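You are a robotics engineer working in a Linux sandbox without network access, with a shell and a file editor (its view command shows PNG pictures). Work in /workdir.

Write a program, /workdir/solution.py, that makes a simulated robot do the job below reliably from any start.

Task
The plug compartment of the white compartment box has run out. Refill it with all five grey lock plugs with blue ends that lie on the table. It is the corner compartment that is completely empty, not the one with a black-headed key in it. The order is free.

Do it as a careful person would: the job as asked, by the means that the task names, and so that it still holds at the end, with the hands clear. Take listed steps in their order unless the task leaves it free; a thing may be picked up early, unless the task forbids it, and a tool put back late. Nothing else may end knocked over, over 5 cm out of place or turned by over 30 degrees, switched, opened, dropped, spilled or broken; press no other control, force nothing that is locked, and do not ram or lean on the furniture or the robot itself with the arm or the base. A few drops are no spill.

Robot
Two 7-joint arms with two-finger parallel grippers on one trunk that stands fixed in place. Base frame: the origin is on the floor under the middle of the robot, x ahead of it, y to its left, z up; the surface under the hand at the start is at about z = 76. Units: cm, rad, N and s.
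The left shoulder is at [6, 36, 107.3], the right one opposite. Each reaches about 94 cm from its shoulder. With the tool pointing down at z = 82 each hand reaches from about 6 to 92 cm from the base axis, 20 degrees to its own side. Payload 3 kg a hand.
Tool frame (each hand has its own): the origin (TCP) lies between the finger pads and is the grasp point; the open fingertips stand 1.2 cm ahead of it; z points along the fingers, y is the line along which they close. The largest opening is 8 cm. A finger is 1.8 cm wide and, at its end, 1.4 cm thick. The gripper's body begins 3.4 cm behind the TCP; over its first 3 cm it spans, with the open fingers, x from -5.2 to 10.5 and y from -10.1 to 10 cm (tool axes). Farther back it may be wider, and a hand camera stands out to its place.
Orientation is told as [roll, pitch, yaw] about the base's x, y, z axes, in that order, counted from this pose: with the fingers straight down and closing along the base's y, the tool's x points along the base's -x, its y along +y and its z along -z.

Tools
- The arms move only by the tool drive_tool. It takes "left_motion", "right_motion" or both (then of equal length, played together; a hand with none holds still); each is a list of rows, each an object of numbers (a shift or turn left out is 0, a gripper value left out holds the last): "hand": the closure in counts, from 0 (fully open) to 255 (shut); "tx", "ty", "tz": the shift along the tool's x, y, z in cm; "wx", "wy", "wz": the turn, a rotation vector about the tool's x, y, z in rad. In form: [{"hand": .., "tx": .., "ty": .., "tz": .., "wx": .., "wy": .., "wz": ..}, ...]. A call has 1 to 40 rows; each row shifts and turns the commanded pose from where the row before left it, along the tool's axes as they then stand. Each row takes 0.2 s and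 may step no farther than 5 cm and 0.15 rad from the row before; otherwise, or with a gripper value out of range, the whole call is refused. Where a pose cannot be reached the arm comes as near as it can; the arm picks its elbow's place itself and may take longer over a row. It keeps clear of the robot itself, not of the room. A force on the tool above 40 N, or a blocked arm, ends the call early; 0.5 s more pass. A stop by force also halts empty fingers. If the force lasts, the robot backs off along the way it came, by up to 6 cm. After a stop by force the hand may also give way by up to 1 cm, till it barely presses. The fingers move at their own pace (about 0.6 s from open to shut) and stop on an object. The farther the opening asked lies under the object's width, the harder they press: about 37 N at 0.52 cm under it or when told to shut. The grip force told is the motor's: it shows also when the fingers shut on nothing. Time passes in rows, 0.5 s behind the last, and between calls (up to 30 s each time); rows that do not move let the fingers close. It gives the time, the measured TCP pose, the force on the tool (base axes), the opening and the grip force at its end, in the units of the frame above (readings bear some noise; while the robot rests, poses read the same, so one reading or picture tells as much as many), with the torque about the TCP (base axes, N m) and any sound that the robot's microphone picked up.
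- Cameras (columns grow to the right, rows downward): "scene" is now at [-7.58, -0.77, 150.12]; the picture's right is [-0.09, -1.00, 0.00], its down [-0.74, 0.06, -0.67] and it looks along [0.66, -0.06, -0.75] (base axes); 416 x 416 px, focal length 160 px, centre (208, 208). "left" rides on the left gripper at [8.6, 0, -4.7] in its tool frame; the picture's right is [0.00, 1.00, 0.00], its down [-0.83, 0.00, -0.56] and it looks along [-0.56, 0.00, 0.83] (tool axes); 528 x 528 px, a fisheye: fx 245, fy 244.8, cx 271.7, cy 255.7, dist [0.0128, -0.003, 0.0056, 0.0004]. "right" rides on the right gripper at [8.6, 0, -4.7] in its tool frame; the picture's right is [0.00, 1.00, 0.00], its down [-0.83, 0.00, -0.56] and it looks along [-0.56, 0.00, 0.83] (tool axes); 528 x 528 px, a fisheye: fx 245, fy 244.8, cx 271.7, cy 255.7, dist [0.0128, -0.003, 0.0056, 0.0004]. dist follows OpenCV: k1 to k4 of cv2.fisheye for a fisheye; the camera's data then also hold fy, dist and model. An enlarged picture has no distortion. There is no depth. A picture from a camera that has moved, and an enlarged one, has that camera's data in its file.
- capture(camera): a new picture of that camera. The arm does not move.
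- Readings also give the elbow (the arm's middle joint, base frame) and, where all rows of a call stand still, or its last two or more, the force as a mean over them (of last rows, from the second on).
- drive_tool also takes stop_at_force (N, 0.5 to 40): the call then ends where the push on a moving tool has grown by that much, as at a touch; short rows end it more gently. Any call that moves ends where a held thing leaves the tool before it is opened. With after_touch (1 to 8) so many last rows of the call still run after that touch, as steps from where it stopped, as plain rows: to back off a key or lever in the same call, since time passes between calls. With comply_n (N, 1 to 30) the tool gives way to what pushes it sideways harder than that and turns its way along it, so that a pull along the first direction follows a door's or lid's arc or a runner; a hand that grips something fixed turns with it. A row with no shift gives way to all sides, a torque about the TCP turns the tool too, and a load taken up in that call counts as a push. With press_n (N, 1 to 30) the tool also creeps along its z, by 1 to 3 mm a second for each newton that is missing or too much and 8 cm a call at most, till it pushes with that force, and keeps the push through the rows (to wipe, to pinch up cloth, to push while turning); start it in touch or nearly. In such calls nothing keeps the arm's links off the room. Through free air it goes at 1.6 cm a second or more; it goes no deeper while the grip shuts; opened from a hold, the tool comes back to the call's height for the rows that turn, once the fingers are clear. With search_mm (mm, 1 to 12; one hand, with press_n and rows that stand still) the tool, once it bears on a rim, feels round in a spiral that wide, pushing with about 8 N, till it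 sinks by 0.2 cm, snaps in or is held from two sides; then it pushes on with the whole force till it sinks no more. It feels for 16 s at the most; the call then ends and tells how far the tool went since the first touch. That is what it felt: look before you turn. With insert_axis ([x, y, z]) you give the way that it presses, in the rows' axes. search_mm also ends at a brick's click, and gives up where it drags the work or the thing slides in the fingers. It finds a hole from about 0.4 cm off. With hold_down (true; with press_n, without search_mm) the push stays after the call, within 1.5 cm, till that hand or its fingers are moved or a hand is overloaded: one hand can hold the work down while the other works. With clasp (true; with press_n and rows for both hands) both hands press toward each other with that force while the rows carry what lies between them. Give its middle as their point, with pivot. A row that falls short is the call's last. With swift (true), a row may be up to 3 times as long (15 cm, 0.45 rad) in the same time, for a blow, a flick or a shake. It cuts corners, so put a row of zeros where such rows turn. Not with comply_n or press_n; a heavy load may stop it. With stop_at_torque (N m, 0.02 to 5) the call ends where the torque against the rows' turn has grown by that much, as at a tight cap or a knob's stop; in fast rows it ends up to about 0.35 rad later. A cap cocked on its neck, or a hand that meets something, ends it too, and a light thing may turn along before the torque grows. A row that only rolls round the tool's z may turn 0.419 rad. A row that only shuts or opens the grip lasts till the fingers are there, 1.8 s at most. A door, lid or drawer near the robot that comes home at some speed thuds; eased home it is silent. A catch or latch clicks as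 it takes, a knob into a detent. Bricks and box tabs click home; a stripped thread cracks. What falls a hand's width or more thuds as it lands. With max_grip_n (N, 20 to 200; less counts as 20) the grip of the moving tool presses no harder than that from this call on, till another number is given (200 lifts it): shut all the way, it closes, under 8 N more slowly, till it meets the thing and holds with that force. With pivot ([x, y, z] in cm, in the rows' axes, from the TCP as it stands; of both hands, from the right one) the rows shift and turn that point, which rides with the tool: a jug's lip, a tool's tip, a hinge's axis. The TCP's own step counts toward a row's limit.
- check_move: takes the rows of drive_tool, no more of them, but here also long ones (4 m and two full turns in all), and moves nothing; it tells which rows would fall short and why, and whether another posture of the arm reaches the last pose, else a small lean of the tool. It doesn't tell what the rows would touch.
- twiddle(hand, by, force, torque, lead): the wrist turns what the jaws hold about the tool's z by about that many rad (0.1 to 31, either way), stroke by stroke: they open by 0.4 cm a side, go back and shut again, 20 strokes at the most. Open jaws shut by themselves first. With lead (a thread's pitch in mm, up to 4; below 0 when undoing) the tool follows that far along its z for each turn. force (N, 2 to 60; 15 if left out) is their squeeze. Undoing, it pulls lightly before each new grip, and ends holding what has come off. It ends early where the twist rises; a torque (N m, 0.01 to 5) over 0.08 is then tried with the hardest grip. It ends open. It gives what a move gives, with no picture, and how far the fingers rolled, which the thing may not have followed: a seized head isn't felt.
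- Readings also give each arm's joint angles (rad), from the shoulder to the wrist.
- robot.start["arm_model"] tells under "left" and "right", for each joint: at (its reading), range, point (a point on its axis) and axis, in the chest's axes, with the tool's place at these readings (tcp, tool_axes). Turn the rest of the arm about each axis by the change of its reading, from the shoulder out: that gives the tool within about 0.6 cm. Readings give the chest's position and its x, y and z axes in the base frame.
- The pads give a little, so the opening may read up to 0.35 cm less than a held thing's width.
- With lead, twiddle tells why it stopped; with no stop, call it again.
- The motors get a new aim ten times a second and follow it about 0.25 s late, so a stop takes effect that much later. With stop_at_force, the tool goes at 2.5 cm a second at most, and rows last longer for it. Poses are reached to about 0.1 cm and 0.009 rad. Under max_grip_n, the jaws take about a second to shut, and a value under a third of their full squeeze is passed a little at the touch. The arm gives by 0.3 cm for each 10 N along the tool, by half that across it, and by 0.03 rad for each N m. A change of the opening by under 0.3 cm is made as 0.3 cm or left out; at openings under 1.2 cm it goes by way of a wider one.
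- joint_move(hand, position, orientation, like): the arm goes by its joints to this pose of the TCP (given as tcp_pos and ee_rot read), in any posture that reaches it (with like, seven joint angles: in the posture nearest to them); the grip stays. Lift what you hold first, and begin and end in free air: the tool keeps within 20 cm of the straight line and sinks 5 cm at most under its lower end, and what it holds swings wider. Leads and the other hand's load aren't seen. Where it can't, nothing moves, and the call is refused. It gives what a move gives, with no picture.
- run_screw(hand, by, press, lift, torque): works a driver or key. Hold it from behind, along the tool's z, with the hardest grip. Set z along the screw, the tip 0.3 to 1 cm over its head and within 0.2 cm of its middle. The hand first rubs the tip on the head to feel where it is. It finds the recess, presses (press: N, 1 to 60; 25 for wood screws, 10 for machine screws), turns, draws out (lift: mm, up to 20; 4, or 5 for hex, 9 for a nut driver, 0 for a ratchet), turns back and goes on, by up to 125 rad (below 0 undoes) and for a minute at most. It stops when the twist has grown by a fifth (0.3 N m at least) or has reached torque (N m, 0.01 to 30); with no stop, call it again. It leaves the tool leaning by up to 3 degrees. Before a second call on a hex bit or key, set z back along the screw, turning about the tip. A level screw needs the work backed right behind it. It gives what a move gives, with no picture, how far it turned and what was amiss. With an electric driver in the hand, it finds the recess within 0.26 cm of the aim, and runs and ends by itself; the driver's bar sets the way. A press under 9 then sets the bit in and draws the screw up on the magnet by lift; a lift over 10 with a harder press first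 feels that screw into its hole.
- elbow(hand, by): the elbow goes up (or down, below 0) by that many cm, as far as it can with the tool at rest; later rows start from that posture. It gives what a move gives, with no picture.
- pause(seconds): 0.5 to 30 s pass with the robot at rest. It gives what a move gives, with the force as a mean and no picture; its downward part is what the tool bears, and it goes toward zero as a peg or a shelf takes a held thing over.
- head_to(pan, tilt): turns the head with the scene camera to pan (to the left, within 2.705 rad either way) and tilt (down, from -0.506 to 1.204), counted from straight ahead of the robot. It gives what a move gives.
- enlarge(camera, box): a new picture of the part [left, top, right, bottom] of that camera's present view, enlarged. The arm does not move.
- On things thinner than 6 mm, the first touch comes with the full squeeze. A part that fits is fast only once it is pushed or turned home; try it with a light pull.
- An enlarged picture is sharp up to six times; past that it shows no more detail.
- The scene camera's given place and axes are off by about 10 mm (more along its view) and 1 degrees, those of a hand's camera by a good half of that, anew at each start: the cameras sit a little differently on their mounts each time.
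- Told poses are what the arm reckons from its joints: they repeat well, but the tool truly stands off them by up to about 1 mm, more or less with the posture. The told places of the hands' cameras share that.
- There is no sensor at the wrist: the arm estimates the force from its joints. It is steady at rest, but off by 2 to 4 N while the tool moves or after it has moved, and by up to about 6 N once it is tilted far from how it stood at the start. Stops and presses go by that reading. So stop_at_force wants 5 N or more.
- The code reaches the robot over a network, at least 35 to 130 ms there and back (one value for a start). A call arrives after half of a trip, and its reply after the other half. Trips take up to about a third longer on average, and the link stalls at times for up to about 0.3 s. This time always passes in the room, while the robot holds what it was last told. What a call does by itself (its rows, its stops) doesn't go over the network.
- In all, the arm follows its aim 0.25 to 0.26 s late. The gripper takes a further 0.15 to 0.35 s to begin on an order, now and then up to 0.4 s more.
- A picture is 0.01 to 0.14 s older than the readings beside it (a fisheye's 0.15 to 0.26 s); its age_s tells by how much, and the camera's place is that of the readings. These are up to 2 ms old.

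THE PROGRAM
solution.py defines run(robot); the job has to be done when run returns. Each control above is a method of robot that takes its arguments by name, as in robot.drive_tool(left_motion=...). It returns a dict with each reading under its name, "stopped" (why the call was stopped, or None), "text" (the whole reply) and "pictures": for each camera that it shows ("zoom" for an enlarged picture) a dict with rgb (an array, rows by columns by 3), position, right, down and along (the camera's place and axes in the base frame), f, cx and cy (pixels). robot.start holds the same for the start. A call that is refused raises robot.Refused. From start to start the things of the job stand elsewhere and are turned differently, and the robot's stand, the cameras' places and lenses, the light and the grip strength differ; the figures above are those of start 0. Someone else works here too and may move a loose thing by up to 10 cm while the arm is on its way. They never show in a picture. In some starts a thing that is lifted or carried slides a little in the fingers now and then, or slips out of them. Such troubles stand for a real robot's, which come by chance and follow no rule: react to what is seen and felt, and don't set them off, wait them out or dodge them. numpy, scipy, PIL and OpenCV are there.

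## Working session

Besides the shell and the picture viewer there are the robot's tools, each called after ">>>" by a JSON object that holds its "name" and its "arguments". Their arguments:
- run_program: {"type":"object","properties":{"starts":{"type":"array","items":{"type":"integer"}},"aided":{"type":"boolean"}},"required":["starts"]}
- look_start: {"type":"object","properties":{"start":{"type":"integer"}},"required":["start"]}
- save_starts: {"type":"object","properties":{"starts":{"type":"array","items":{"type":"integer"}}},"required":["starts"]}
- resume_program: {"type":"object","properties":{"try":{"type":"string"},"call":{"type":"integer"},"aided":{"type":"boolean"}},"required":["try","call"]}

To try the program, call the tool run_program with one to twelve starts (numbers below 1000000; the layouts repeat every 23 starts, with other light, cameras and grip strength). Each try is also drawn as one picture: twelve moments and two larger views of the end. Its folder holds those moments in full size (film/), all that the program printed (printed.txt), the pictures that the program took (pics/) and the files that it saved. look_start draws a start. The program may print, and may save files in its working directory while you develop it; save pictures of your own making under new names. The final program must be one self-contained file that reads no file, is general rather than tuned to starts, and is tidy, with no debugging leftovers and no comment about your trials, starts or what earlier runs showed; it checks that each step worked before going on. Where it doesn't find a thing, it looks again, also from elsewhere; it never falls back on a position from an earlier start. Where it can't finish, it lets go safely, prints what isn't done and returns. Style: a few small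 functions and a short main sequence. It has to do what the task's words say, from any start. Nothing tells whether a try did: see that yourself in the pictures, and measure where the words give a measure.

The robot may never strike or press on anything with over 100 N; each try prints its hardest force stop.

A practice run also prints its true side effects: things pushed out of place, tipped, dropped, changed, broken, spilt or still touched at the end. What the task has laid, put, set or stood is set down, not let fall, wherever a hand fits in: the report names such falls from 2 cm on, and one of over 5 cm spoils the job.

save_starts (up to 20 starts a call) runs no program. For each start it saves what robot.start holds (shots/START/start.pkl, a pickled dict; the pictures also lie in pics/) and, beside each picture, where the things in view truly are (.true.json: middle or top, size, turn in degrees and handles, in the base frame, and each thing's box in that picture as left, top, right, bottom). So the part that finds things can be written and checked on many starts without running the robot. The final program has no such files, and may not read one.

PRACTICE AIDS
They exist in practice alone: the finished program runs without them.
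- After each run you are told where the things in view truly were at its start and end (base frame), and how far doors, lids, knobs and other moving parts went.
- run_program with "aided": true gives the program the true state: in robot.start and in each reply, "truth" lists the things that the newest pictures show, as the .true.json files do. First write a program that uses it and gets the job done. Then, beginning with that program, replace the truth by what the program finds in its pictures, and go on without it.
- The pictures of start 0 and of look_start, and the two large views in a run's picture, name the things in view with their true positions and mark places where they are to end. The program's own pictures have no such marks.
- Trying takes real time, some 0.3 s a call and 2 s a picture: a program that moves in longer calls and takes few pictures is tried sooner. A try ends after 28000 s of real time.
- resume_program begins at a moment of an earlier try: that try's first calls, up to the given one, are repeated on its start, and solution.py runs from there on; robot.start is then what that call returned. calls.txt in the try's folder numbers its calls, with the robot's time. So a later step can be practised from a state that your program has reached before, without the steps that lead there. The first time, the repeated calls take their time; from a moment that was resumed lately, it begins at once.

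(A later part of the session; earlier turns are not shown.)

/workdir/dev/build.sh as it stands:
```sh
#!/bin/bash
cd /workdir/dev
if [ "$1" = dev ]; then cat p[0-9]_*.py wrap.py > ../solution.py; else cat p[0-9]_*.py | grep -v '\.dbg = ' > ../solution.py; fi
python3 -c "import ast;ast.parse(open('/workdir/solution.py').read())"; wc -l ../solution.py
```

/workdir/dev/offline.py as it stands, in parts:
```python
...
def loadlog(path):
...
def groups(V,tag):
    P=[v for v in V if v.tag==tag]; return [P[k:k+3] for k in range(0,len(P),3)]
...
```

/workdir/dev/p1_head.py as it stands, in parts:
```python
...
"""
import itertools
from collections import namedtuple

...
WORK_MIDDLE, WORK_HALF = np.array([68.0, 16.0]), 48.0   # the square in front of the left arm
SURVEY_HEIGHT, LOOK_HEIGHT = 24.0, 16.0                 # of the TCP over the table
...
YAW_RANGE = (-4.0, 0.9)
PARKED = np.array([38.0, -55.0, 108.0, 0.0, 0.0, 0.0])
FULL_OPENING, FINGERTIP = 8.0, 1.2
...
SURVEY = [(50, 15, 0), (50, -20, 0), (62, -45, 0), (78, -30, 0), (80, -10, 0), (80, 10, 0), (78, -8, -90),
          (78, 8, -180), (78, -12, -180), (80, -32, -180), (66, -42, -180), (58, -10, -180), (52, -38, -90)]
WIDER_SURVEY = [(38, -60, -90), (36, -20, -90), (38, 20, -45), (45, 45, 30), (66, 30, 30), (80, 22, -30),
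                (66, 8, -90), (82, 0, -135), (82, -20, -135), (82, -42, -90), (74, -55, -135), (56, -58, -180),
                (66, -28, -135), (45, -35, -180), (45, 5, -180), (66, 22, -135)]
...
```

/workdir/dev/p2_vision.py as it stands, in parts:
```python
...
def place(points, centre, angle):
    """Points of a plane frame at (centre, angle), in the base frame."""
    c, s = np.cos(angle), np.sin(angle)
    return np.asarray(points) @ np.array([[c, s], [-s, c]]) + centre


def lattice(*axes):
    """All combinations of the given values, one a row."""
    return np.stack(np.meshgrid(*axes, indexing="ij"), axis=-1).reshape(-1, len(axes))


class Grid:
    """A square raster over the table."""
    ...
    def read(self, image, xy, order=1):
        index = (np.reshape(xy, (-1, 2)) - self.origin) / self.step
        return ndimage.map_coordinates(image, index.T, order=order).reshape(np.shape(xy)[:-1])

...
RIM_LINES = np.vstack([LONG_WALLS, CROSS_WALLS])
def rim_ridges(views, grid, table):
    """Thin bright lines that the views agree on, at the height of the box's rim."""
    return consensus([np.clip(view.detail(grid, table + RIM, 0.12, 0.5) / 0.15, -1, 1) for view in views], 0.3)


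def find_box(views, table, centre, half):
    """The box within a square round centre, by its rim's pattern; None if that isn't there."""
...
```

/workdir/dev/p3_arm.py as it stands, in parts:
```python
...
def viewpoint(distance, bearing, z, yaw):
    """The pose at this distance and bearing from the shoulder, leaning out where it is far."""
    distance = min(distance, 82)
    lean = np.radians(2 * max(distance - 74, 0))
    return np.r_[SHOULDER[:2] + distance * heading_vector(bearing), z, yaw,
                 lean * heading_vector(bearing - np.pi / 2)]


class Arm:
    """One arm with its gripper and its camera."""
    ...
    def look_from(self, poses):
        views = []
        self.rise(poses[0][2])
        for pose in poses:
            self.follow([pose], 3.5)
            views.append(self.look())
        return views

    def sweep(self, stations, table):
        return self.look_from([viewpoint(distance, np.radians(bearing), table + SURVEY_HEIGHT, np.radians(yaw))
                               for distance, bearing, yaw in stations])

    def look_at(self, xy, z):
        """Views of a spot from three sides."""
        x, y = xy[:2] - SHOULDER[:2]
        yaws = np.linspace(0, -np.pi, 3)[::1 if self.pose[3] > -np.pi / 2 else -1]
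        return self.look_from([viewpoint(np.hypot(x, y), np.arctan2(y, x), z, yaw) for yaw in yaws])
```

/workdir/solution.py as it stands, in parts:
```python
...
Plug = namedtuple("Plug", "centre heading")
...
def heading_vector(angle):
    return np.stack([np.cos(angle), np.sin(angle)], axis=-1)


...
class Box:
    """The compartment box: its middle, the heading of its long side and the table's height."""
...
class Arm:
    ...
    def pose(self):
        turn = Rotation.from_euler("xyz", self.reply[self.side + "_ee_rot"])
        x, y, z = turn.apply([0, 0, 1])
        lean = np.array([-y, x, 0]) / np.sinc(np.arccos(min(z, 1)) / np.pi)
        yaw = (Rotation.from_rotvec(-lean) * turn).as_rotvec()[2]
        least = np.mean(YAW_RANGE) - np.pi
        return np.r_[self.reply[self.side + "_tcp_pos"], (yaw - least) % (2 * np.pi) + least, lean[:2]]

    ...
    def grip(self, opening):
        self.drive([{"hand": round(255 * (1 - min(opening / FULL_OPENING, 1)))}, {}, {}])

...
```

```bash
cd /workdir/dev; python3 - <<'EOF'
s=open('p3_arm.py').read()
old=s[s.index("    def sweep(self"):s.index("    def look_at(self")]
new='''    def untwist(self):
        """Where the upper arm has rolled far round, take the same pose anew with the elbow upright."""
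        if abs(self.reply[self.side + "_joint angles"][2]) > 1.5:
            with contextlib.suppress(self.robot.Refused):
                self.reply = self.robot.joint_move(hand=self.side, position=self.reply[self.side + "_tcp_pos"],
                                                   orientation=self.reply[self.side + "_ee_rot"], like=UPRIGHT)

    def sweep(self, stations, table):
        views = []
        for distance, bearing, yaw in stations:
            views += self.look_from([viewpoint(distance, np.radians(bearing), table + SURVEY_HEIGHT, np.radians(yaw))])
            self.untwist()
        return views

'''
s=s.replace(old,new)
open('p3_arm.py','w').write(s)
s=open('p1_head.py').read()
s=s.replace("import itertools\n","import contextlib\nimport itertools\n")
s=s.replace("PARKED = np","UPRIGHT = [0.0, 0.5, 0.0, 1.6, 0.0, 1.0, -0.8]      # joint angles with the elbow over the arm\nPARKED = np")
open('p1_head.py','w').write(s)
EOF
awk '$2>400 && $2<415' ../runs/012_start40/calls.txt
cat p1_head.py p2_vision.py p3_arm.py > ../solution.py; cat >> ../solution.py <<'EOF'
def run(robot):
    np.set_printoptions(suppress=True, linewidth=200, precision=2)
    arm = Arm(robot, 'left'); arm.look = lambda: None
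    un = arm.untwist
    def u():
        q = arm.reply['left_joint angles']; t = arm.reply['clock']; p = arm.pose
        un()
        print('%.0f' % t, np.round(p[:4], 1), np.array(q), *(('->', np.array(arm.reply['left_joint angles']), '%.1fs' % (arm.reply['clock'] - t), 'e%.2f' % np.linalg.norm(arm.pose - p)) if abs(q[2]) > 1.5 else ()), arm.reply['stopped'] or '')
    arm.untwist = u
    arm.sweep(SURVEY + WIDER_SURVEY + SURVEY[:4], 76.0)
EOF
```

```text
174 400.8 s drive_tool
175 400.9 s capture
176 404.7 s drive_tool
177 404.7 s capture
178 406.8 s drive_tool
179 413.5 s drive_tool
180 413.6 s capture
```

>>> {"name": "resume_program", "arguments": {"try": "012_start40", "call": 177}}

```text
start 40: the program ran to its end; ended at 509 s after 35 calls; force stops 0; side effects: none; picture: runs/014_start40/film.png
truly, at the start (base frame, cm): lock plug middle [90.8, 16.3, 76.7], turned 104.0 degrees; full plug compartment top [81.5, -0.2, 76.3], turned 91.0 degrees; lock plug middle [78.2, 12.5, 76.7], turned 91.0 degrees; lock plug middle [83.2, 17.0, 76.7], turned 95.0 degrees; lock plug middle [51.2, -9.6, 76.7], turned 173.0 degrees; lock plug middle [57.4, 4.7, 76.7], turned -53.0 degrees; key pair middle [62.4, 26.4, 79.4], turned 172.0 degrees; second key middle [67.5, 27.6, 79.4], turned to 47.5 degrees (shut -150.0, open 150.0); second key middle [64.6, 28.7, 78.7], turned to 37.5 degrees (shut -150.0, open 150.0); key ring middle [65.9, 25.8, 78.8], turned to -6.8 degrees (shut -150.0, open 150.0); key pair middle [66.5, 27.0, 78.9], turned -111.0 degrees; key pair middle [60.4, 24.3, 78.2], turned -49.0 degrees; key pair middle [68.7, 33.3, 79.0], turned 83.0 degrees; second key middle [64.8, 30.5, 78.0], turned to -44.7 degrees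 (shut -150.0, open 150.0); second key middle [68.2, 25.6, 78.4], turned to 19.4 degrees (shut -150.0, open 150.0); key pair middle [65.9, 25.5, 77.6], turned -46.0 degrees
truly, at the end (base frame, cm): lock plug middle [82.0, -0.5, 77.0], turned 58.0 degrees; full plug compartment top [81.5, -0.2, 76.3], turned 91.0 degrees; lock plug middle [84.5, -0.8, 77.0], turned -24.0 degrees; lock plug middle [78.9, -0.1, 77.0], turned -176.0 degrees; lock plug middle [78.7, -1.7, 77.0], turned -171.0 degrees; lock plug middle [81.1, 1.4, 77.0], turned -85.0 degrees; compartment box middle [77.1, -9.3, 78.4], turned 91.0 degrees; key middle [63.2, 2.5, 76.3], turned -102.0 degrees; high-window wafer middle [87.1, 3.2, 76.3], turned 89.0 degrees; high-window wafer middle [86.9, 4.1, 76.2], turned -75.0 degrees; high-window wafer middle [87.8, 2.4, 76.1], turned 1.0 degrees; high-window wafer middle [88.2, 3.1, 76.4], turned -32.0 degrees; centre-window wafer middle [78.4, -18.0, 76.4], turned -45.0 degrees; high-window wafer middle [89.0, 1.6, 76.3], turned -119.0 degrees; high-window wafer middle [88.3, 4.3, 76.5], turned -92.0 degrees; high-window wafer middle [88.9, 2.4, 76.3], turned -135.0 degrees
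truly, parts that move: second key turns from -150 (shut) to 150 (open) degrees: 47.5 at the start, 47.5 to 47.5 on the way, 47.5 at the end; second key turns from -150 (shut) to 150 (open) degrees: 37.5 at the start, 37.5 to 37.5 on the way, 37.5 at the end; key ring turns from -150 (shut) to 150 (open) degrees: -6.8 at the start, -42 to 30.3 on the way, -37.9 at the end; second key turns from -150 (shut) to 150 (open) degrees: -44.7 at the start, -44.7 to -44.7 on the way, -44.7 at the end; second key turns from -150 (shut) to 150 (open) degrees: 19.4 at the start, 19.4 to 19.4 on the way, 19.4 at the end; second key turns from -150 (shut) to 150 (open) degrees: 52.3 at the start, 52.3 to 52.3 on the way, 52.3 at the end; key ring turns from -150 (shut) to 150 (open) degrees: 30.6 at the start, 30.6 to 30.6 on the way, 30.6 at the end; key ring turns from -150 (shut) to 150 (open) degrees: 0.6 at the start, 0.6 to 0.6 on the way, 0.6 at the end
100.   -0. ] [-1.24 -0.08  0.97  2.32  0.09  0.87 -0.33] 
416 [ 53.  19. 100.  -0.] [-1.06 -0.27  1.38  2.31  0.34  0.91  0.1 ] 
419 [ 49.9  -7.8 100.   -0. ] [-1.38 -0.57  2.02  1.85  0.57  1.1   0.42] -> [ 1.34  0.34 -0.61  1.87  0.23  1.    0.64] 5.2s e0.06 
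426 [73.5 -3.1 99.9 -0. ] [ 0.86  0.82 -0.54  1.16  0.43  1.13  0.34] 
429 [ 84.9  22.1 100.1  -0. ] [ 0.51  0.87 -0.55  1.1   0.47  1.07 -0.02] 
431 [84.7 49.9 99.9 -0. ] [ 0.18  0.86 -0.58  1.13  0.5   1.06 -0.39] 
435 [ 83.4  25.2 100.   -1.6] [ 0.34  0.78 -0.31  1.16  0.24  1.09 -1.54] 
439 [ 83.2  46.8 100.   -3.1] [-0.07  0.75 -0.1   1.18  0.07  1.08 -3.31] 
441 [ 82.3  19.8 100.1  -3.1] [ 0.25  0.74 -0.06  1.19  0.05  1.07 -2.96] 
444 [ 73.9  -6.4 100.   -3.1] [ 0.56  0.8  -0.01  1.11  0.01  1.03 -2.58] 
446 [ 55.   -8.1 100.   -3.1] [ 0.71  0.4   0.02  1.71 -0.01  1.03 -2.4 ] 
449 [63.1 25.9 99.9 -3.1] [ 0.3   0.17 -0.13  2.04  0.03  0.93 -2.99] 
453 [ 47.1   3.9 100.1  -1.6] [ 0.59  0.01  0.07  2.25  0.01  0.89 -0.91] 
455 [ 25.    3.1 100.   -1.6] [ 0.84 -0.43  0.21  2.7   0.11  0.86 -0.61] 
458 [ 39.9  23.7 100.1  -1.6] [ 0.53 -0.49 -0.19  2.75 -0.12  0.88 -1.13] 
460 [ 41.8  49.  100.1  -0.8] [ 0.1  -0.46 -0.46  2.69 -0.26  0.89 -0.94] 
463 [ 37.8  67.8 100.    0.5] [-0.24 -0.23 -0.54  2.49 -0.16  0.85 -0.14] 
466 [ 63.1  68.9 100.    0.5] [-0.17  0.43 -0.41  1.7   0.19  1.05 -0.12] 
469 [ 80.2  66.  100.   -0.5] [-0.28  0.79 -0.17  1.14  0.13  1.01 -0.96] 
472 [ 71.4  45.2 100.   -1.6] [-0.14  0.4   0.01  1.7  -0.    1.03 -1.71] 
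475 [ 87.9  36.  100.   -2.4] [-0.09  0.83  0.15  1.08 -0.13  0.96 -2.3 ] 
478 [ 83.    7.9 100.1  -2.4] [ 0.22  0.84  0.21  1.09 -0.18  0.95 -1.93] 
481 [ 67.1 -18.9 100.   -1.6] [ 0.68  0.84  0.1   1.07 -0.09  0.95 -0.8 ] 
483 [ 48.4 -24.6 100.1  -2.4] [ 0.77  0.7   0.28  1.25 -0.19  1.22 -1.3 ] 
486 [ 35.7 -11.5 100.   -3.1] [ 0.54  0.13  0.48  2.12 -0.07  0.91 -2.08] 
489 [ 64.3   5.  100.   -2.4] [ 0.36  0.41  0.15  1.7  -0.07  1.04 -1.83] 
491 [ 42.8  10.1 100.   -3.1] [ 0.35 -0.2   0.26  2.49  0.07  0.84 -2.58] 
494 [ 50.8  40.  100.1  -3.1] [ 0.09 -0.2  -0.17  2.49 -0.06  0.86 -3.18] 
496 [ 67.2  60.6 100.   -2.4] [-0.11  0.42 -0.32  1.7   0.15  1.04 -2.83] 
501 [ 54.4  48.9 100.    0. ] [ 0.18 -0.06 -0.43  2.33 -0.03  0.87 -0.24] 
504 [ 53.   18.9 100.    0. ] [ 0.43 -0.05 -0.07  2.33 -0.01  0.87  0.36] 
507 [ 49.7  -7.9 100.1  -0. ] [ 0.74  0.28  0.05  1.88 -0.01  0.98  0.79] 
509 [ 73.5  -2.8 100.    0. ] [ 0.53  0.74 -0.01  1.19  0.01  1.07  0.53]
```

```bash
cd /workdir/dev; cat > inject.py <<'EOF'


# ---- fault injection
N = [0]
_transfer, _pick0, _lay0, _move0 = transfer, pick, lay_in_compartment, Arm.move
RNG = np.random.default_rng()
def transfer(bench, spot):
    N[0] += 1
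    if N[0] == 1:
        d = 9.5 * heading_vector(RNG.uniform(0, 6.28)); print('* spot off', d); spot = spot + np.r_[d, 0]
    return _transfer(bench, spot)
def pick(bench, plug, grasp):
    if N[0] == 2:
        d = RNG.uniform(1.5, 6) * heading_vector(RNG.uniform(0, 6.28)); print('* plug off', d)
        plug = Plug(plug.centre + np.r_[d, 0], plug.heading); grasp = grasp._replace(pose=grasp.pose + np.r_[d, 0, 0, 0, 0])
    return _pick0(bench, plug, grasp)
def lay_in_compartment(bench, grasp):
    if N[0] in (3, 5):
        d = RNG.uniform(2, 10) * heading_vector(RNG.uniform(1.57, 4.7)) if N[0] == 3 else np.array([-0.15, 8.97]) * RNG.choice([-1, 1])
        print('* box off', d); bench.box = Box(bench.box.centre + d, bench.box.angle, bench.box.table)
    return _lay0(bench, grasp)
def move(arm, *poses, step=3.5):
    if N[0] == 4 and step == 2.5:
        k = int(RNG.integers(4, 16)); _move0(arm, *poses[:k], step=step); print('* slip at', arm.pose[:3]); arm.grip(2.5); arm.grip(0); poses = poses[k:]
    _move0(arm, *poses, step=step)
Arm.move = move
EOF
./build.sh dev; cat inject.py >> ../solution.py
```

```text
919 ../solution.py
```

>>> {"name": "run_program", "arguments": {"starts": [23,25,30,33]}}

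```text
start 23: the program ran to its end; ended at 688 s after 311 calls; force stops 0; side effects: none; picture: runs/015_start23/film.png
truly, at the start (base frame, cm): lock plug middle [86.4, 17.7, 76.7], turned -106.0 degrees; full plug compartment top [81.5, 4.8, 76.3], turned 91.0 degrees; lock plug middle [77.0, 17.7, 76.7], turned 87.0 degrees; lock plug middle [53.2, 2.8, 76.7], turned 148.0 degrees; lock plug middle [47.2, -8.0, 76.7], turned -100.0 degrees; lock plug middle [60.7, 18.3, 76.7], turned 121.0 degrees; compartment box middle [77.1, -4.3, 78.4], turned 91.0 degrees; second key middle [56.7, 29.3, 77.3], turned to 52.3 degrees (shut -150.0, open 150.0); second key middle [51.8, 30.4, 76.4], turned to 5.3 degrees (shut -150.0, open 150.0); key ring middle [57.7, 31.5, 77.6], turned to 30.6 degrees (shut -150.0, open 150.0); key pair middle [60.4, 29.3, 78.2], turned -49.0 degrees; second key middle [55.9, 32.8, 77.2], turned to -37.2 degrees (shut -150.0, open 150.0); key ring middle [53.0, 32.5, 76.4], turned to 30.3 degrees (shut -150.0, open 150.0); key pair middle [57.7, 26.1, 76.3], turned -62.0 degrees; second key middle [55.4, 31.4, 76.3], turned to -49.4 degrees (shut -150.0, open 150.0); key middle [56.9, 23.3, 76.3], turned 117.0 degrees
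truly, at the end (base frame, cm): lock plug middle [82.5, 5.2, 77.0], turned 151.0 degrees; full plug compartment top [81.5, 4.8, 76.3], turned 91.0 degrees; lock plug middle [79.2, 1.1, 77.0], turned -1.0 degrees; lock plug middle [81.8, 2.1, 77.0], turned -70.0 degrees; lock plug middle [79.8, 4.8, 77.0], turned -15.0 degrees; lock plug middle [83.9, 7.6, 77.0], turned 127.0 degrees; high-window wafer middle [87.1, 8.2, 76.3], turned 89.0 degrees; high-window wafer middle [88.2, 8.1, 76.4], turned -32.0 degrees; high-window wafer middle [86.9, 9.1, 76.2], turned -75.0 degrees; high-window wafer middle [87.7, 7.4, 76.1], turned 1.0 degrees; high-window wafer middle [89.0, 6.6, 76.3], turned -119.0 degrees; high-window wafer middle [88.3, 9.3, 76.5], turned -92.0 degrees; high-window wafer middle [88.9, 7.4, 76.3], turned -135.0 degrees; compartment box middle [77.1, -4.3, 78.4], turned 91.0 degrees; high-window wafer middle [87.8, 9.7, 76.2], turned -52.0 degrees; high-window wafer middle [89.8, 6.3, 76.2], turned -135.0 degrees
truly, parts that move: second key turns from -150 (shut) to 150 (open) degrees: 52.3 at the start, 52.3 to 52.3 on the way, 52.3 at the end; second key turns from -150 (shut) to 150 (open) degrees: 5.3 at the start, 5.3 to 5.3 on the way, 5.3 at the end; key ring turns from -150 (shut) to 150 (open) degrees: 30.6 at the start, 30.6 to 30.6 on the way, 30.6 at the end; second key turns from -150 (shut) to 150 (open) degrees: -37.2 at the start, -37.2 to -37.2 on the way, -37.2 at the end; key ring turns from -150 (shut) to 150 (open) degrees: 30.3 at the start, 30.3 to 30.3 on the way, 30.3 at the end; second key turns from -150 (shut) to 150 (open) degrees: -49.4 at the start, -49.4 to -49.4 on the way, -49.4 at the end; key ring turns from -150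 (shut) to 150 (open) degrees: -37.9 at the start, -40.8 to 30.6 on the way, -39.6 at the end; second key turns from -150 (shut) to 150 (open) degrees: -3.5 at the start, -3.5 to -3.5 on the way, -3.5 at the end
S 75/141 [ 0.38  0.01 -0.05] tab 76.02 box0.65 full [0.74 0.91 0.15 0.87] cell [81.61  4.85] heads [86.8 19.1 77. ] [76.9 16.1 76.9] [47.5 -6.7 76.8] [54.5  2.  76.8] [61.5 17.  76.8]
* spot off [-0.23 -9.5 ]
P 114/208 [86.43 17.68 76.69] 74 q [77.59 -2.37  0.22 -0.23] 3.2 c0.9 hov0.9/1.0 e0.18 w 1.35 
  D [ 1.51 -0.47] [78.11 -3.65 -0.1  -0.18] c0.0 d0.2 rim0.63 left0.16 True
* plug off [-2.69 -0.44]
P 169/321 [74.31 17.2  76.69] 267 q [77.37 -1.61  0.    0.  ] 2.7 c0.0 hov0.0/0.1 e7.08 w 2.73 TROUBLE
The step 'transfer' failed: the plug has moved.
P 204/375 [47.21 -7.99 76.69] 78 q [77.37 -1.77  0.   -0.  ] 2.7 c0.0 hov1.0/1.3 e0.09 w 1.15 
* box off [-7.78 -1.95]
  rim low 0.004546434192334191
  D [-2.   -0.04] [77.77 -0.24 -0.02 -0.07] c1.0 d0.1 rim0.00 left0.44 True
P 312/660 [53.24  2.8  76.69] 329 q [77.37 -3.69 -0.    0.  ] 2.7 c0.0 hov0.9/1.1 e0.12 w 1.15 
* slip at [74.1  13.37 83.57]
The step 'transfer' failed: the plug has slipped out.
P 361/868 [60.72 18.22 76.69] 301 q [77.37 -1.03  0.    0.  ] 2.7 c0.0 hov0.7/1.5 e0.10 w 1.15 
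* box off [-0.15  8.97]
  rim low 0.14897313681981897
  D [-0.04  2.  ] [78.11 -1.55 -0.21 -0.  ] c2.3 d0.5 rim0.15 left0.71 True
S 495/1490 [ 0.38  0.01 -0.05] tab 76.02 box0.65 full [0.74 0.91 0.15 0.87] cell [81.6   4.86] heads [77.  16.1 76.9] [74.  12.9 76.9]
P 526/1621 [77.06 17.65 76.69] 267 q [77.37 -1.63  0.   -0.  ] 2.7 c0.0 hov0.6/1.2 e0.09 w 1.15 
  D [-2.5  -0.05] [77.62 -3.12  0.   -0.  ] c2.3 d-0.1 rim0.30 left1.60 True
P 589/1815 [73.3  11.68 76.69] 62 q [77.62 -1.8  -0.05  0.01] 2.7 c0.5 hov1.0/1.3 e0.14 w 1.12 
  D [ 0.04 -2.  ] [78.3  -1.29 -0.27 -0.08] c2.4 d0.4 rim0.21 left0.72 True
S 688/1960 [ 0.38  0.01 -0.05] tab 76.02 box0.65 full [0.74 0.91 0.15 0.87] cell [81.62  4.85] heads
Done: all 5 plugs are in the compartment.

start 25: the program ran to its end; ended at 646 s after 295 calls; force stops 0; side effects: none; picture: runs/015_start25/film.png
truly, at the start (base frame, cm): lock plug middle [74.3, 20.2, 76.7], turned 163.0 degrees; full plug compartment top [81.5, 4.8, 76.3], turned 91.0 degrees; lock plug middle [57.5, 9.4, 76.7], turned 120.0 degrees; lock plug middle [53.7, 0.8, 76.7], turned -126.0 degrees; lock plug middle [57.8, -7.5, 76.7], turned -150.0 degrees; lock plug middle [50.9, -6.4, 76.7], turned 45.0 degrees; key middle [56.9, 23.3, 76.3], turned 117.0 degrees; second key middle [56.7, 29.2, 77.3], turned to 52.3 degrees (shut -150.0, open 150.0); second key middle [51.8, 30.4, 76.4], turned to 5.3 degrees (shut -150.0, open 150.0); key pair middle [57.7, 26.1, 76.3], turned -62.0 degrees; key pair middle [60.4, 29.3, 78.2], turned -49.0 degrees; key ring middle [57.7, 31.5, 77.6], turned to 30.6 degrees (shut -150.0, open 150.0); key middle [61.0, 24.4, 77.0], turned 156.0 degrees; second key middle [55.9,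 32.8, 77.2], turned to -37.2 degrees (shut -150.0, open 150.0); key ring middle [53.0, 32.5, 76.4], turned to 30.3 degrees (shut -150.0, open 150.0); second key middle [55.5, 31.4, 76.3], turned to -49.4 degrees (shut -150.0, open 150.0)
truly, at the end (base frame, cm): lock plug middle [82.8, 4.0, 77.0], turned -134.0 degrees; full plug compartment top [81.5, 4.8, 76.3], turned 91.0 degrees; lock plug middle [79.3, -3.7, 77.7], turned 178.0 degrees; lock plug middle [79.2, 4.7, 78.3], turned -179.0 degrees; lock plug middle [81.5, 6.7, 77.0], turned -74.0 degrees; lock plug middle [80.3, 4.6, 77.0], turned 1.0 degrees; key pair middle [77.4, 28.3, 77.9], turned -52.0 degrees; second key middle [76.4, 27.9, 76.9], turned to 51.1 degrees (shut -150.0, open 150.0); key pair middle [75.5, 23.3, 76.4], turned -4.0 degrees; key middle [75.4, 27.6, 76.3], turned -173.0 degrees; key pair middle [80.1, 32.2, 76.9], turned 57.0 degrees; high-window wafer middle [88.2, 10.8, 76.3], turned -99.0 degrees; key pair middle [71.7, 28.9, 78.5], turned 21.0 degrees; high-window wafer middle [88.3, 9.2, 76.5], turned -92.0 degrees; high-window wafer middle [90.0, 10.2, 76.3], turned -164.0 degrees; high-window wafer middle [87.1, 8.2, 76.3], turned 89.0 degrees
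truly, parts that move: second key turns from -150 (shut) to 150 (open) degrees: 52.3 at the start, 52.3 to 52.3 on the way, 52.3 at the end; second key turns from -150 (shut) to 150 (open) degrees: 5.3 at the start, 5.3 to 5.3 on the way, 5.3 at the end; key ring turns from -150 (shut) to 150 (open) degrees: 30.6 at the start, 30.6 to 30.6 on the way, 30.6 at the end; second key turns from -150 (shut) to 150 (open) degrees: -37.2 at the start, -37.2 to -37.2 on the way, -37.2 at the end; key ring turns from -150 (shut) to 150 (open) degrees: 30.3 at the start, 30.3 to 30.3 on the way, 30.3 at the end; second key turns from -150 (shut) to 150 (open) degrees: -49.4 at the start, -49.4 to -49.4 on the way, -49.4 at the end; key ring turns from -150 (shut) to 150 (open) degrees: -37.9 at the start, -40.8 to 30.6 on the way, -40.8 at the end; second key turns from -150 (shut) to 150 (open) degrees: -3.5 at the start, -3.5 to -3.5 on the way, -3.5 at the end
S 74/139 [0.06 0.28 0.1 ] tab 76.08 box0.70 full [0.82 1.11 0.17 1.04] cell [81.6   4.72] heads [75.7 19.7 77. ] [59.  -6.9 76.9] [49.9 -7.6 76.8] [54.6  1.8 76.9] [58.3  8.1 76.9]
* spot off [-8.08 -4.99]
P 114/209 [74.33 20.13 76.75] 343 q [77.43 -1.87  0.   -0.  ] 4.7 c0.6 hov0.8/1.1 e0.04 w 3.23 
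  D [ 1.01 -0.48] [78.58 -0.77 -0.19 -0.2 ] c1.2 d0.9 rim0.36 left0.08 True
* plug off [-0.53  3.82]
P 170/328 [57.29 -3.78 76.75] 31 q [77.43 -2.59  0.    0.  ] 2.7 c0.0 hov0.0/0.0 e7.04 w 2.71 TROUBLE
The step 'transfer' failed: the plug has moved.
P 204/382 [50.92 -6.41 76.75] 225 q [77.43 -2.36  0.   -0.  ] 2.7 c0.0 hov0.6/1.3 e0.08 w 1.16 
* box off [-0.66 -1.98]
  rim low 0.08938757030443213
  D [-1.5  -0.03] [77.83 -3.12  0.   -0.07] c0.3 d0.1 rim0.09 left0.34 True
P 307/641 [53.71  0.71 76.75] 53 q [77.43 -2.21  0.   -0.  ] 2.7 c0.0 hov0.9/1.2 e0.09 w 1.16 
* slip at [59.09 16.38 83.47]
The step 'transfer' failed: the plug has slipped out.
P 356/847 [57.54  9.35 76.75] 301 q [77.43 -1.03  0.    0.  ] 2.7 c0.0 hov0.7/1.3 e0.06 w 1.16 
* box off [ 0.15 -8.97]
  D [-2.5  -0.04] [78.36  0.02  0.01 -0.28] c4.2 d0.7 rim0.50 left0.12 True
S 457/1807 [0.06 0.28 0.1 ] tab 76.08 box0.70 full [0.82 1.11 0.17 1.04] cell [81.58  4.69] heads [80.8 -3.9 78.6] [59.  -6.9 76.8] [59.4 17.9 76.9]
P 479/2042 [79.32 -3.67 78.18] 352 q [79.05 -3.29 -0.03 -0.21] 2.0 c4.9 hov0.9/0.2 e7.09 w 1.95 TROUBLE
The step 'transfer' failed: the plug has moved.
P 512/2328 [57.82 -7.59 76.75] 31 q [77.43 -2.6   0.   -0.  ] 2.7 c0.0 hov0.9/1.3 e0.11 w 1.16 
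  D [-0.04  2.  ] [78.23 -1.29  0.03 -0.1 ] c1.5 d0.5 rim0.61 left-0.12 True
P 581/2915 [59.18 16.41 76.75] 82 q [77.43 -1.7   0.   -0.  ] 2.7 c0.0 hov0.9/1.4 e0.03 w 1.16 
  D [-2.5  -0.05] [77.68 -3.12  0.   -0.  ] c2.2 d-0.1 rim0.35 left1.45 True
CAP

start 30: the program ran to its end; ended at 603 s after 283 calls; force stops 0; side effects: none; picture: runs/015_start30/film.png
truly, at the start (base frame, cm): lock plug middle [89.5, 14.7, 76.7], turned 56.0 degrees; full plug compartment top [81.5, -0.2, 76.3], turned 91.0 degrees; lock plug middle [91.9, 23.4, 76.7], turned 155.0 degrees; lock plug middle [68.8, 14.4, 76.7], turned 9.0 degrees; lock plug middle [49.4, -14.2, 76.7], turned 35.0 degrees; lock plug middle [46.6, -0.6, 76.7], turned 63.0 degrees; second key middle [51.8, 25.4, 76.4], turned to 5.3 degrees (shut -150.0, open 150.0); key ring middle [53.0, 27.5, 76.4], turned to 30.3 degrees (shut -150.0, open 150.0); second key middle [55.9, 27.8, 77.2], turned to -37.2 degrees (shut -150.0, open 150.0); key pair middle [55.7, 29.6, 76.5], turned 28.0 degrees; key ring middle [57.7, 26.5, 77.6], turned to 30.6 degrees (shut -150.0, open 150.0); second key middle [56.7, 24.3, 77.3], turned to 52.3 degrees (shut -150.0, open 150.0); second key middle [55.4, 26.4, 76.3], turned to -49.4 degrees (shut -150.0, open 150.0); key pair middle [60.4, 24.3, 78.2], turned -49.0 degrees; key middle [57.1, 34.2, 76.3], turned 24.0 degrees; key pair middle [57.5, 27.3, 76.6], turned -151.0 degrees
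truly, at the end (base frame, cm): lock plug middle [78.9, 0.5, 77.0], turned 9.0 degrees; full plug compartment top [81.5, -0.2, 76.3], turned 91.0 degrees; lock plug middle [81.3, -1.2, 77.0], turned 151.0 degrees; lock plug middle [82.3, 1.7, 77.0], turned 3.0 degrees; lock plug middle [84.1, -0.2, 77.0], turned -14.0 degrees; lock plug middle [79.7, -7.1, 77.4], turned -10.0 degrees; compartment box middle [77.1, -9.3, 78.4], turned 91.0 degrees; key middle [63.2, 2.5, 76.3], turned -102.0 degrees; key pair middle [75.5, 18.4, 76.4], turned -4.0 degrees; raised-window wafer middle [79.6, -18.4, 76.4], turned 53.0 degrees; key middle [84.8, -18.0, 76.6], turned 90.0 degrees; key ring middle [72.2, 19.4, 76.4], turned to -39.6 degrees (shut -150.0, open 150.0); second key middle [70.2, 20.5, 76.3], turned to 32.5 degrees (shut -150.0, open 150.0); second key middle [76.4, 23.0, 76.9], turned to 51.1 degrees (shut -150.0, open 150.0); second key middle [69.0, 20.5, 76.9], turned to 24.1 degrees (shut -150.0, open 150.0); key middle [75.4, 22.6, 76.3], turned -173.0 degrees
truly, parts that move: second key turns from -150 (shut) to 150 (open) degrees: 5.3 at the start, 5.3 to 5.3 on the way, 5.3 at the end; key ring turns from -150 (shut) to 150 (open) degrees: 30.3 at the start, 30.3 to 30.3 on the way, 30.3 at the end; second key turns from -150 (shut) to 150 (open) degrees: -37.2 at the start, -37.2 to -37.2 on the way, -37.2 at the end; key ring turns from -150 (shut) to 150 (open) degrees: 30.6 at the start, 30.6 to 30.6 on the way, 30.6 at the end; second key turns from -150 (shut) to 150 (open) degrees: 52.3 at the start, 52.3 to 52.3 on the way, 52.3 at the end; second key turns from -150 (shut) to 150 (open) degrees: -49.4 at the start, -49.4 to -49.4 on the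 way, -49.4 at the end; key ring turns from -150 (shut) to 150 (open) degrees: -37.9 at the start, -40.8 to 30.6 on the way, -39.6 at the end; second key turns from -150 (shut) to 150 (open) degrees: -2.8 at the start, -2.8 to -2.8 on the way, -2.8 at the end
S 75/138 [ 0.68 -0.13 -0.7 ] tab 76.04 box0.69 full [0.71 1.17 0.13 1.02] cell [81.55 -0.22] heads [93.3 22.7 77.1] [88.6 13.3 76.9] [ 48.1 -15.1  76.9] [67.4 14.1 76.8] [46. -2. 77.]
* spot off [-9.34  1.74]
P 113/203 [91.96 23.37 76.71] 336 q [77.65 -3.29 -0.06 -0.41] 2.7 c1.3 hov0.8/1.4 e0.12 w 1.16 
  D [-0.99 -0.52] [78.32 -3.64 -0.1  -0.18] c0.2 d0.2 rim0.68 left-0.17 True
* plug off [ 3.28 -4.96]
P 167/317 [92.79  9.62 76.71] 234 q [77.69 -2.73  0.23 -0.53] 3.2 c1.2 hov0.0/-0.1 e8.39 w 3.17 TROUBLE
The step 'transfer' failed: the plug has moved.
P 202/373 [ 49.42 -14.2   76.71] 213 q [77.39 -2.04  0.   -0.  ] 3.2 c0.6 hov0.5/1.2 e0.14 w 1.16 
* box off [-8.51  1.42]
  rim low 0.11608460426330566
  D [2.   0.04] [78.53 -3.38 -0.08 -0.34] c1.7 d0.9 rim0.12 left0.66 True
P 303/620 [68.85 14.35 76.71] 188 q [77.52 -1.43  0.16  0.02] 4.7 c0.8 hov0.8/1.4 e0.24 w 3.23 
* slip at [75.84 10.09 83.66]
  D [0.45 2.51] [79.5  -1.55 -0.21 -0.11] c2.1 d1.7 rim0.43 left-0.19 True
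P 372/757 [46.57 -0.59 76.71] 243 q [77.39 -2.04  0.   -0.  ] 2.7 c0.0 hov0.5/1.4 e0.08 w 1.16 
* box off [ 0.15 -8.97]
  D [-2.52  0.95] [79.37 -3.12  0.01 -0.42] c5.9 d1.7 rim0.62 left0.10 True
S 479/1408 [ 0.68 -0.13 -0.7 ] tab 76.04 box0.70 full [0.71 1.17 0.13 1.02] cell [81.57 -0.2 ] heads [88.6 13.3 76.9]
P 508/1600 [89.55 14.57 76.71] 233 q [77.69 -2.75  0.22 -0.53] 3.2 c1.2 hov0.9/1.1 e0.18 w 1.16 
  D [-2.   -0.04] [78.33 -3.12  0.01 -0.28] c2.9 d0.4 rim0.63 left0.64 True
S 603/2002 [ 0.68 -0.13 -0.7 ] tab 76.04 box0.67 full [0.71 1.17 0.13 1.02] cell [81.55 -0.2 ] heads
Done: all 5 plugs are in the compartment.

start 33: the program ran to its end; ended at 718 s after 322 calls; force stops 0; side effects: none; picture: runs/015_start33/film.png
truly, at the start (base frame, cm): lock plug middle [89.6, 14.8, 76.7], turned 128.0 degrees; lock plug middle [91.7, 24.0, 76.7], turned -127.0 degrees; lock plug middle [59.5, -6.7, 76.7], turned -174.0 degrees; lock plug middle [51.3, 6.6, 76.7], turned -79.0 degrees; lock plug middle [47.0, 2.4, 76.7], turned -159.0 degrees; second key middle [51.8, 30.4, 76.4], turned to 5.3 degrees (shut -150.0, open 150.0); second key middle [56.7, 29.2, 77.3], turned to 52.3 degrees (shut -150.0, open 150.0); second key middle [55.9, 32.8, 77.2], turned to -37.2 degrees (shut -150.0, open 150.0); key pair middle [60.4, 29.3, 78.2], turned -49.0 degrees; second key middle [55.5, 31.4, 76.3], turned to -49.4 degrees (shut -150.0, open 150.0); key pair middle [55.8, 34.6, 76.5], turned 28.0 degrees; key pair middle [57.7, 26.1, 76.3], turned -62.0 degrees; key middle [56.9, 23.3, 76.3], turned 117.0 degrees; key middle [58.9, 29.5, 77.5], turned -149.0 degrees; key pair middle [62.4, 31.4, 79.4], turned 172.0 degrees; key pair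 middle [57.5, 32.3, 76.6], turned -151.0 degrees
truly, at the end (base frame, cm): lock plug middle [83.0, 4.8, 77.0], turned -179.0 degrees; full plug compartment top [81.5, 4.8, 76.3], turned 91.0 degrees; lock plug middle [44.4, 19.2, 76.7], turned -171.0 degrees; lock plug middle [79.5, 4.6, 77.0], turned 178.0 degrees; lock plug middle [79.4, -3.6, 77.8], turned 2.0 degrees; lock plug middle [81.0, 6.7, 77.5], turned -90.0 degrees; key middle [56.9, 23.3, 76.3], turned 117.0 degrees; second key middle [51.8, 30.4, 76.4], turned to 5.3 degrees (shut -150.0, open 150.0); second key middle [56.7, 29.2, 77.3], turned to 52.3 degrees (shut -150.0, open 150.0); key pair middle [57.7, 26.1, 76.3], turned -62.0 degrees; second key middle [55.5, 31.4, 76.3], turned to -49.4 degrees (shut -150.0, open 150.0); key ring middle [57.7, 31.5, 77.6], turned to 30.6 degrees (shut -150.0, open 150.0); second key middle [55.9, 32.8, 77.2], turned to -37.2 degrees (shut -150.0, open 150.0); key pair middle [60.4, 29.3, 78.2], turned -49.0 degrees; key middle [61.0, 24.4, 77.0], turned 156.0 degrees; key pair middle [59.9, 28.0, 76.4], turned 121.0 degrees
truly, parts that move: second key turns from -150 (shut) to 150 (open) degrees: 5.3 at the start, 5.3 to 5.3 on the way, 5.3 at the end; second key turns from -150 (shut) to 150 (open) degrees: 52.3 at the start, 52.3 to 52.3 on the way, 52.3 at the end; second key turns from -150 (shut) to 150 (open) degrees: -37.2 at the start, -37.2 to -37.2 on the way, -37.2 at the end; second key turns from -150 (shut) to 150 (open) degrees: -49.4 at the start, -49.4 to -49.4 on the way, -49.4 at the end; second key turns from -150 (shut) to 150 (open) degrees: -3.5 at the start, -3.5 to -3.5 on the way, -3.5 at the end; second key turns from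 -150 (shut) to 150 (open) degrees: 3.8 at the start, 3.8 to 3.8 on the way, 3.8 at the end; second key turns from -150 (shut) to 150 (open) degrees: -14 at the start, -14 to -14 on the way, -14 at the end; key ring turns from -150 (shut) to 150 (open) degrees: -37.9 at the start, -40.8 to 30.6 on the way, 30.6 at the end
l [81.58  4.88] heads [90.5 13.5 77. ] [92.5 25.3 77.1] [61.  -6.5 76.9] [48.3  3.  77. ] [51.1  8.  76.8]
* spot off [ 3.9  -8.66]
P 116/209 [89.61 14.82 76.71] 307 q [77.69 -0.92 -0.5  -0.38] 2.7 c2.7 hov0.1/0.9 e0.03 w 1.32 
  D [2.5  0.05] [78.32  0.02  0.01 -0.28] c0.2 d0.5 rim0.33 left0.10 True
* plug off [ 1.57 -4.83]
  !follow 175/322 [92.59 18.82 82.68 -2.69  0.23 -0.47] [-1.07 -0.25  0.44  0.   -0.    0.  ]  3.24 [0.105, 1.471, 0.553, 0.469, -1.033, 0.946, -2.124]
P 175/322 [93.22 19.13 76.71] 56 q [77.68 -2.69  0.23 -0.47] 3.2 c4.1 hov0.0/0.4 e5.55 w 3.24 TROUBLE
The step 'transfer' failed: the hand did not arrive: out of reach.
P 211/383 [59.5  -6.68 76.71] 8 q [77.39 -3.01  0.   -0.  ] 2.7 c0.0 hov1.0/1.3 e0.08 w 1.12 
* box off [-1.42 -7.89]
  rim low -0.04750374952952067
  D [-2.   -0.04] [77.79 -3.12  0.   -0.07] c0.5 d0.1 rim-0.05 left0.05 True
P 305/592 [46.98  2.43 76.71] 22 q [77.39 -2.77  0.   -0.  ] 2.7 c0.0 hov1.0/1.3 e0.04 w 1.12 
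* slip at [52.43 16.77 83.51]
The step 'transfer' failed: the plug has slipped out.
P 354/794 [51.3   6.61 76.71] 100 q [77.39 -1.39  0.    0.  ] 2.7 c0.0 hov1.0/1.4 e0.11 w 1.12 
* box off [ 0.15 -8.97]
  D [-2.5  -0.05] [78.32  0.02  0.01 -0.28] c4.2 d0.7 rim0.46 left0.23 True
S 455/2055 [0.2  0.34 0.43] tab 76.04 box0.69 full [0.83 1.14 0.13 1.08] cell [81.58  4.88] heads [92.5 25.2 76.9] [77.8 -3.5 77.8] [53.3 17.8 76.9]
P 489/2209 [91.64 23.99 76.71] 54 q [77.67 -2.73  0.19 -0.43] 3.2 c4.0 hov0.8/1.0 e0.49 w 1.0 
   stop 492 z78.15>80.12 [-1.  1. -1.]  stopped in row 2 (left hand): the held thing left the tool; the commanded pose is now the measured one
  !follow 492/2225 [91.06 23.69 84.62 -2.73  0.19 -0.43] [-0.09  0.07 -4.5  -0.    0.    0.  ] stopped in row 2 (left hand): the held thing left the tool; the commanded pose is now the measured one 0.0 [-0.056, 1.384, 0.567, 0.73, -1.052, 0.846, -2.138]
The step 'transfer' failed: the plug has slipped out.
P 518/2406 [79.32 -3.45 77.74] 180 q [79.15 -3.14  0.14 -0.31] 2.7 c5.1 hov0.8/0.3 e7.46 w 2.68 TROUBLE
The step 'transfer' failed: the plug has moved.
P 553/2575 [52.35 16.68 76.71] 52 q [77.39 -2.23  0.   -0.  ] 2.7 c0.0 hov1.0/1.3 e0.02 w 1.12 
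  D [-0.54  1.99] [77.95 -1.55 -0.14 -0.  ] c1.9 d0.3 rim0.43 left0.75 True
S 655/3160 [0.2  0.34 0.43] tab 76.04 box0.68 full [0.83 1.14 0.13 1.08] cell [81.56  4.89] heads [93.8 24.6 77. ] [77.9 -3.6 77.6]
P 684/3257 [92.41 23.98 76.71] 24 q [77.67 -2.99  0.07 -0.47] 2.7 c3.8 hov0.9/0.8 e0.13 w 1.16 
CAP
```

```bash
cd /workdir/dev; cat > t11.py <<'EOF'
from t6 import *
shifts = lattice(*[np.arange(-10.2, 10.3, 0.3)] * 2)
def best(view, box, pen):
    grid = Grid(box.centre, 30, 0.15)
    ridges = rim_ridges([view], grid, box.table)
    fits = grid.read(ridges - pen * (ridges != 0), place(RIM_LINES, box.centre, box.angle) + shifts[:, None]).sum(axis=1)
    d=np.linalg.norm(shifts,axis=1)
    return d[fits.argmax()], fits[d<0.7].max(), fits[d>1.2].max()
rot=[]
for d in sys.argv[1:]:
    st=int(d.split('start')[1]); V,Sv=loadlog(d+'/log.pkl')
    b=find_box(groups(V,'box')[0],76.0,find_box(Sv,76.0,WORK_MIDDLE,WORK_HALF).centre,30); out=[]
    for v in V:
        if v.tag=='overbox':
            out.append('%.1f:%.0f/%.0f'%best(v,b,0.1))
            rot.append([best(v,Box(b.centre,b.angle+np.radians(a),76.0),0.1)[0]<0.7 for a in (-10,5)])
    print(st,*out)
print(np.mean(rot,0))
EOF
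python3 t11.py ../runs/012_start* ../runs/010_start* 2>&1 | grep -v '^cal'
```

```text
26 0.0:108/92 0.0:77/64 0.0:100/85 0.0:123/117 0.3:59/58
28 0.0:100/80 0.4:95/92 0.3:68/53 0.3:74/64 0.3:123/90
33 0.0:78/52 0.0:100/97 8.7:62/70 9.0:80/96 0.6:84/73
36 0.0:100/87 0.0:124/115 0.0:69/59 8.7:61/74 0.3:95/76
38 10.5:68/70 0.3:153/108 0.0:112/108 0.3:147/120 0.0:74/69
39 9.6:86/88 0.6:133/94 0.0:90/70 8.7:92/116 0.0:90/72
40 9.0:121/123 0.0:96/92 0.0:98/92 0.3:87/82 0.0:93/65
45 0.0:77/75 0.3:117/86 8.7:77/80 13.2:72/75
46 0.0:65/62 0.0:91/81 9.3:45/54 8.7:66/79 9.3:64/72
32 0.3:134/124 8.7:88/88 8.7:88/115 8.7:104/114 8.7:89/116
34 11.1:87/92 0.3:107/95 0.0:68/60 9.3:70/79 0.0:71/60
35 0.0:59/44 0.3:116/89 0.0:108/90 9.3:91/99 0.0:66/62
37 0.0:111/102 9.0:53/60 7.5:50/63 7.5:45/59 8.7:63/67
41 0.3:70/68 0.0:54/54 0.3:87/77 0.4:95/87 0.4:95/90
42 0.0:63/57 0.0:78/70 8.7:79/79 8.7:94/98 3.0:72/73
43 0.0:87/81 0.3:124/103 0.0:68/64 0.3:105/99 0.3:121/96
44 0.0:72/60 8.7:69/85 0.3:109/88 0.0:96/84 9.3:61/67
[0.   0.06]
```

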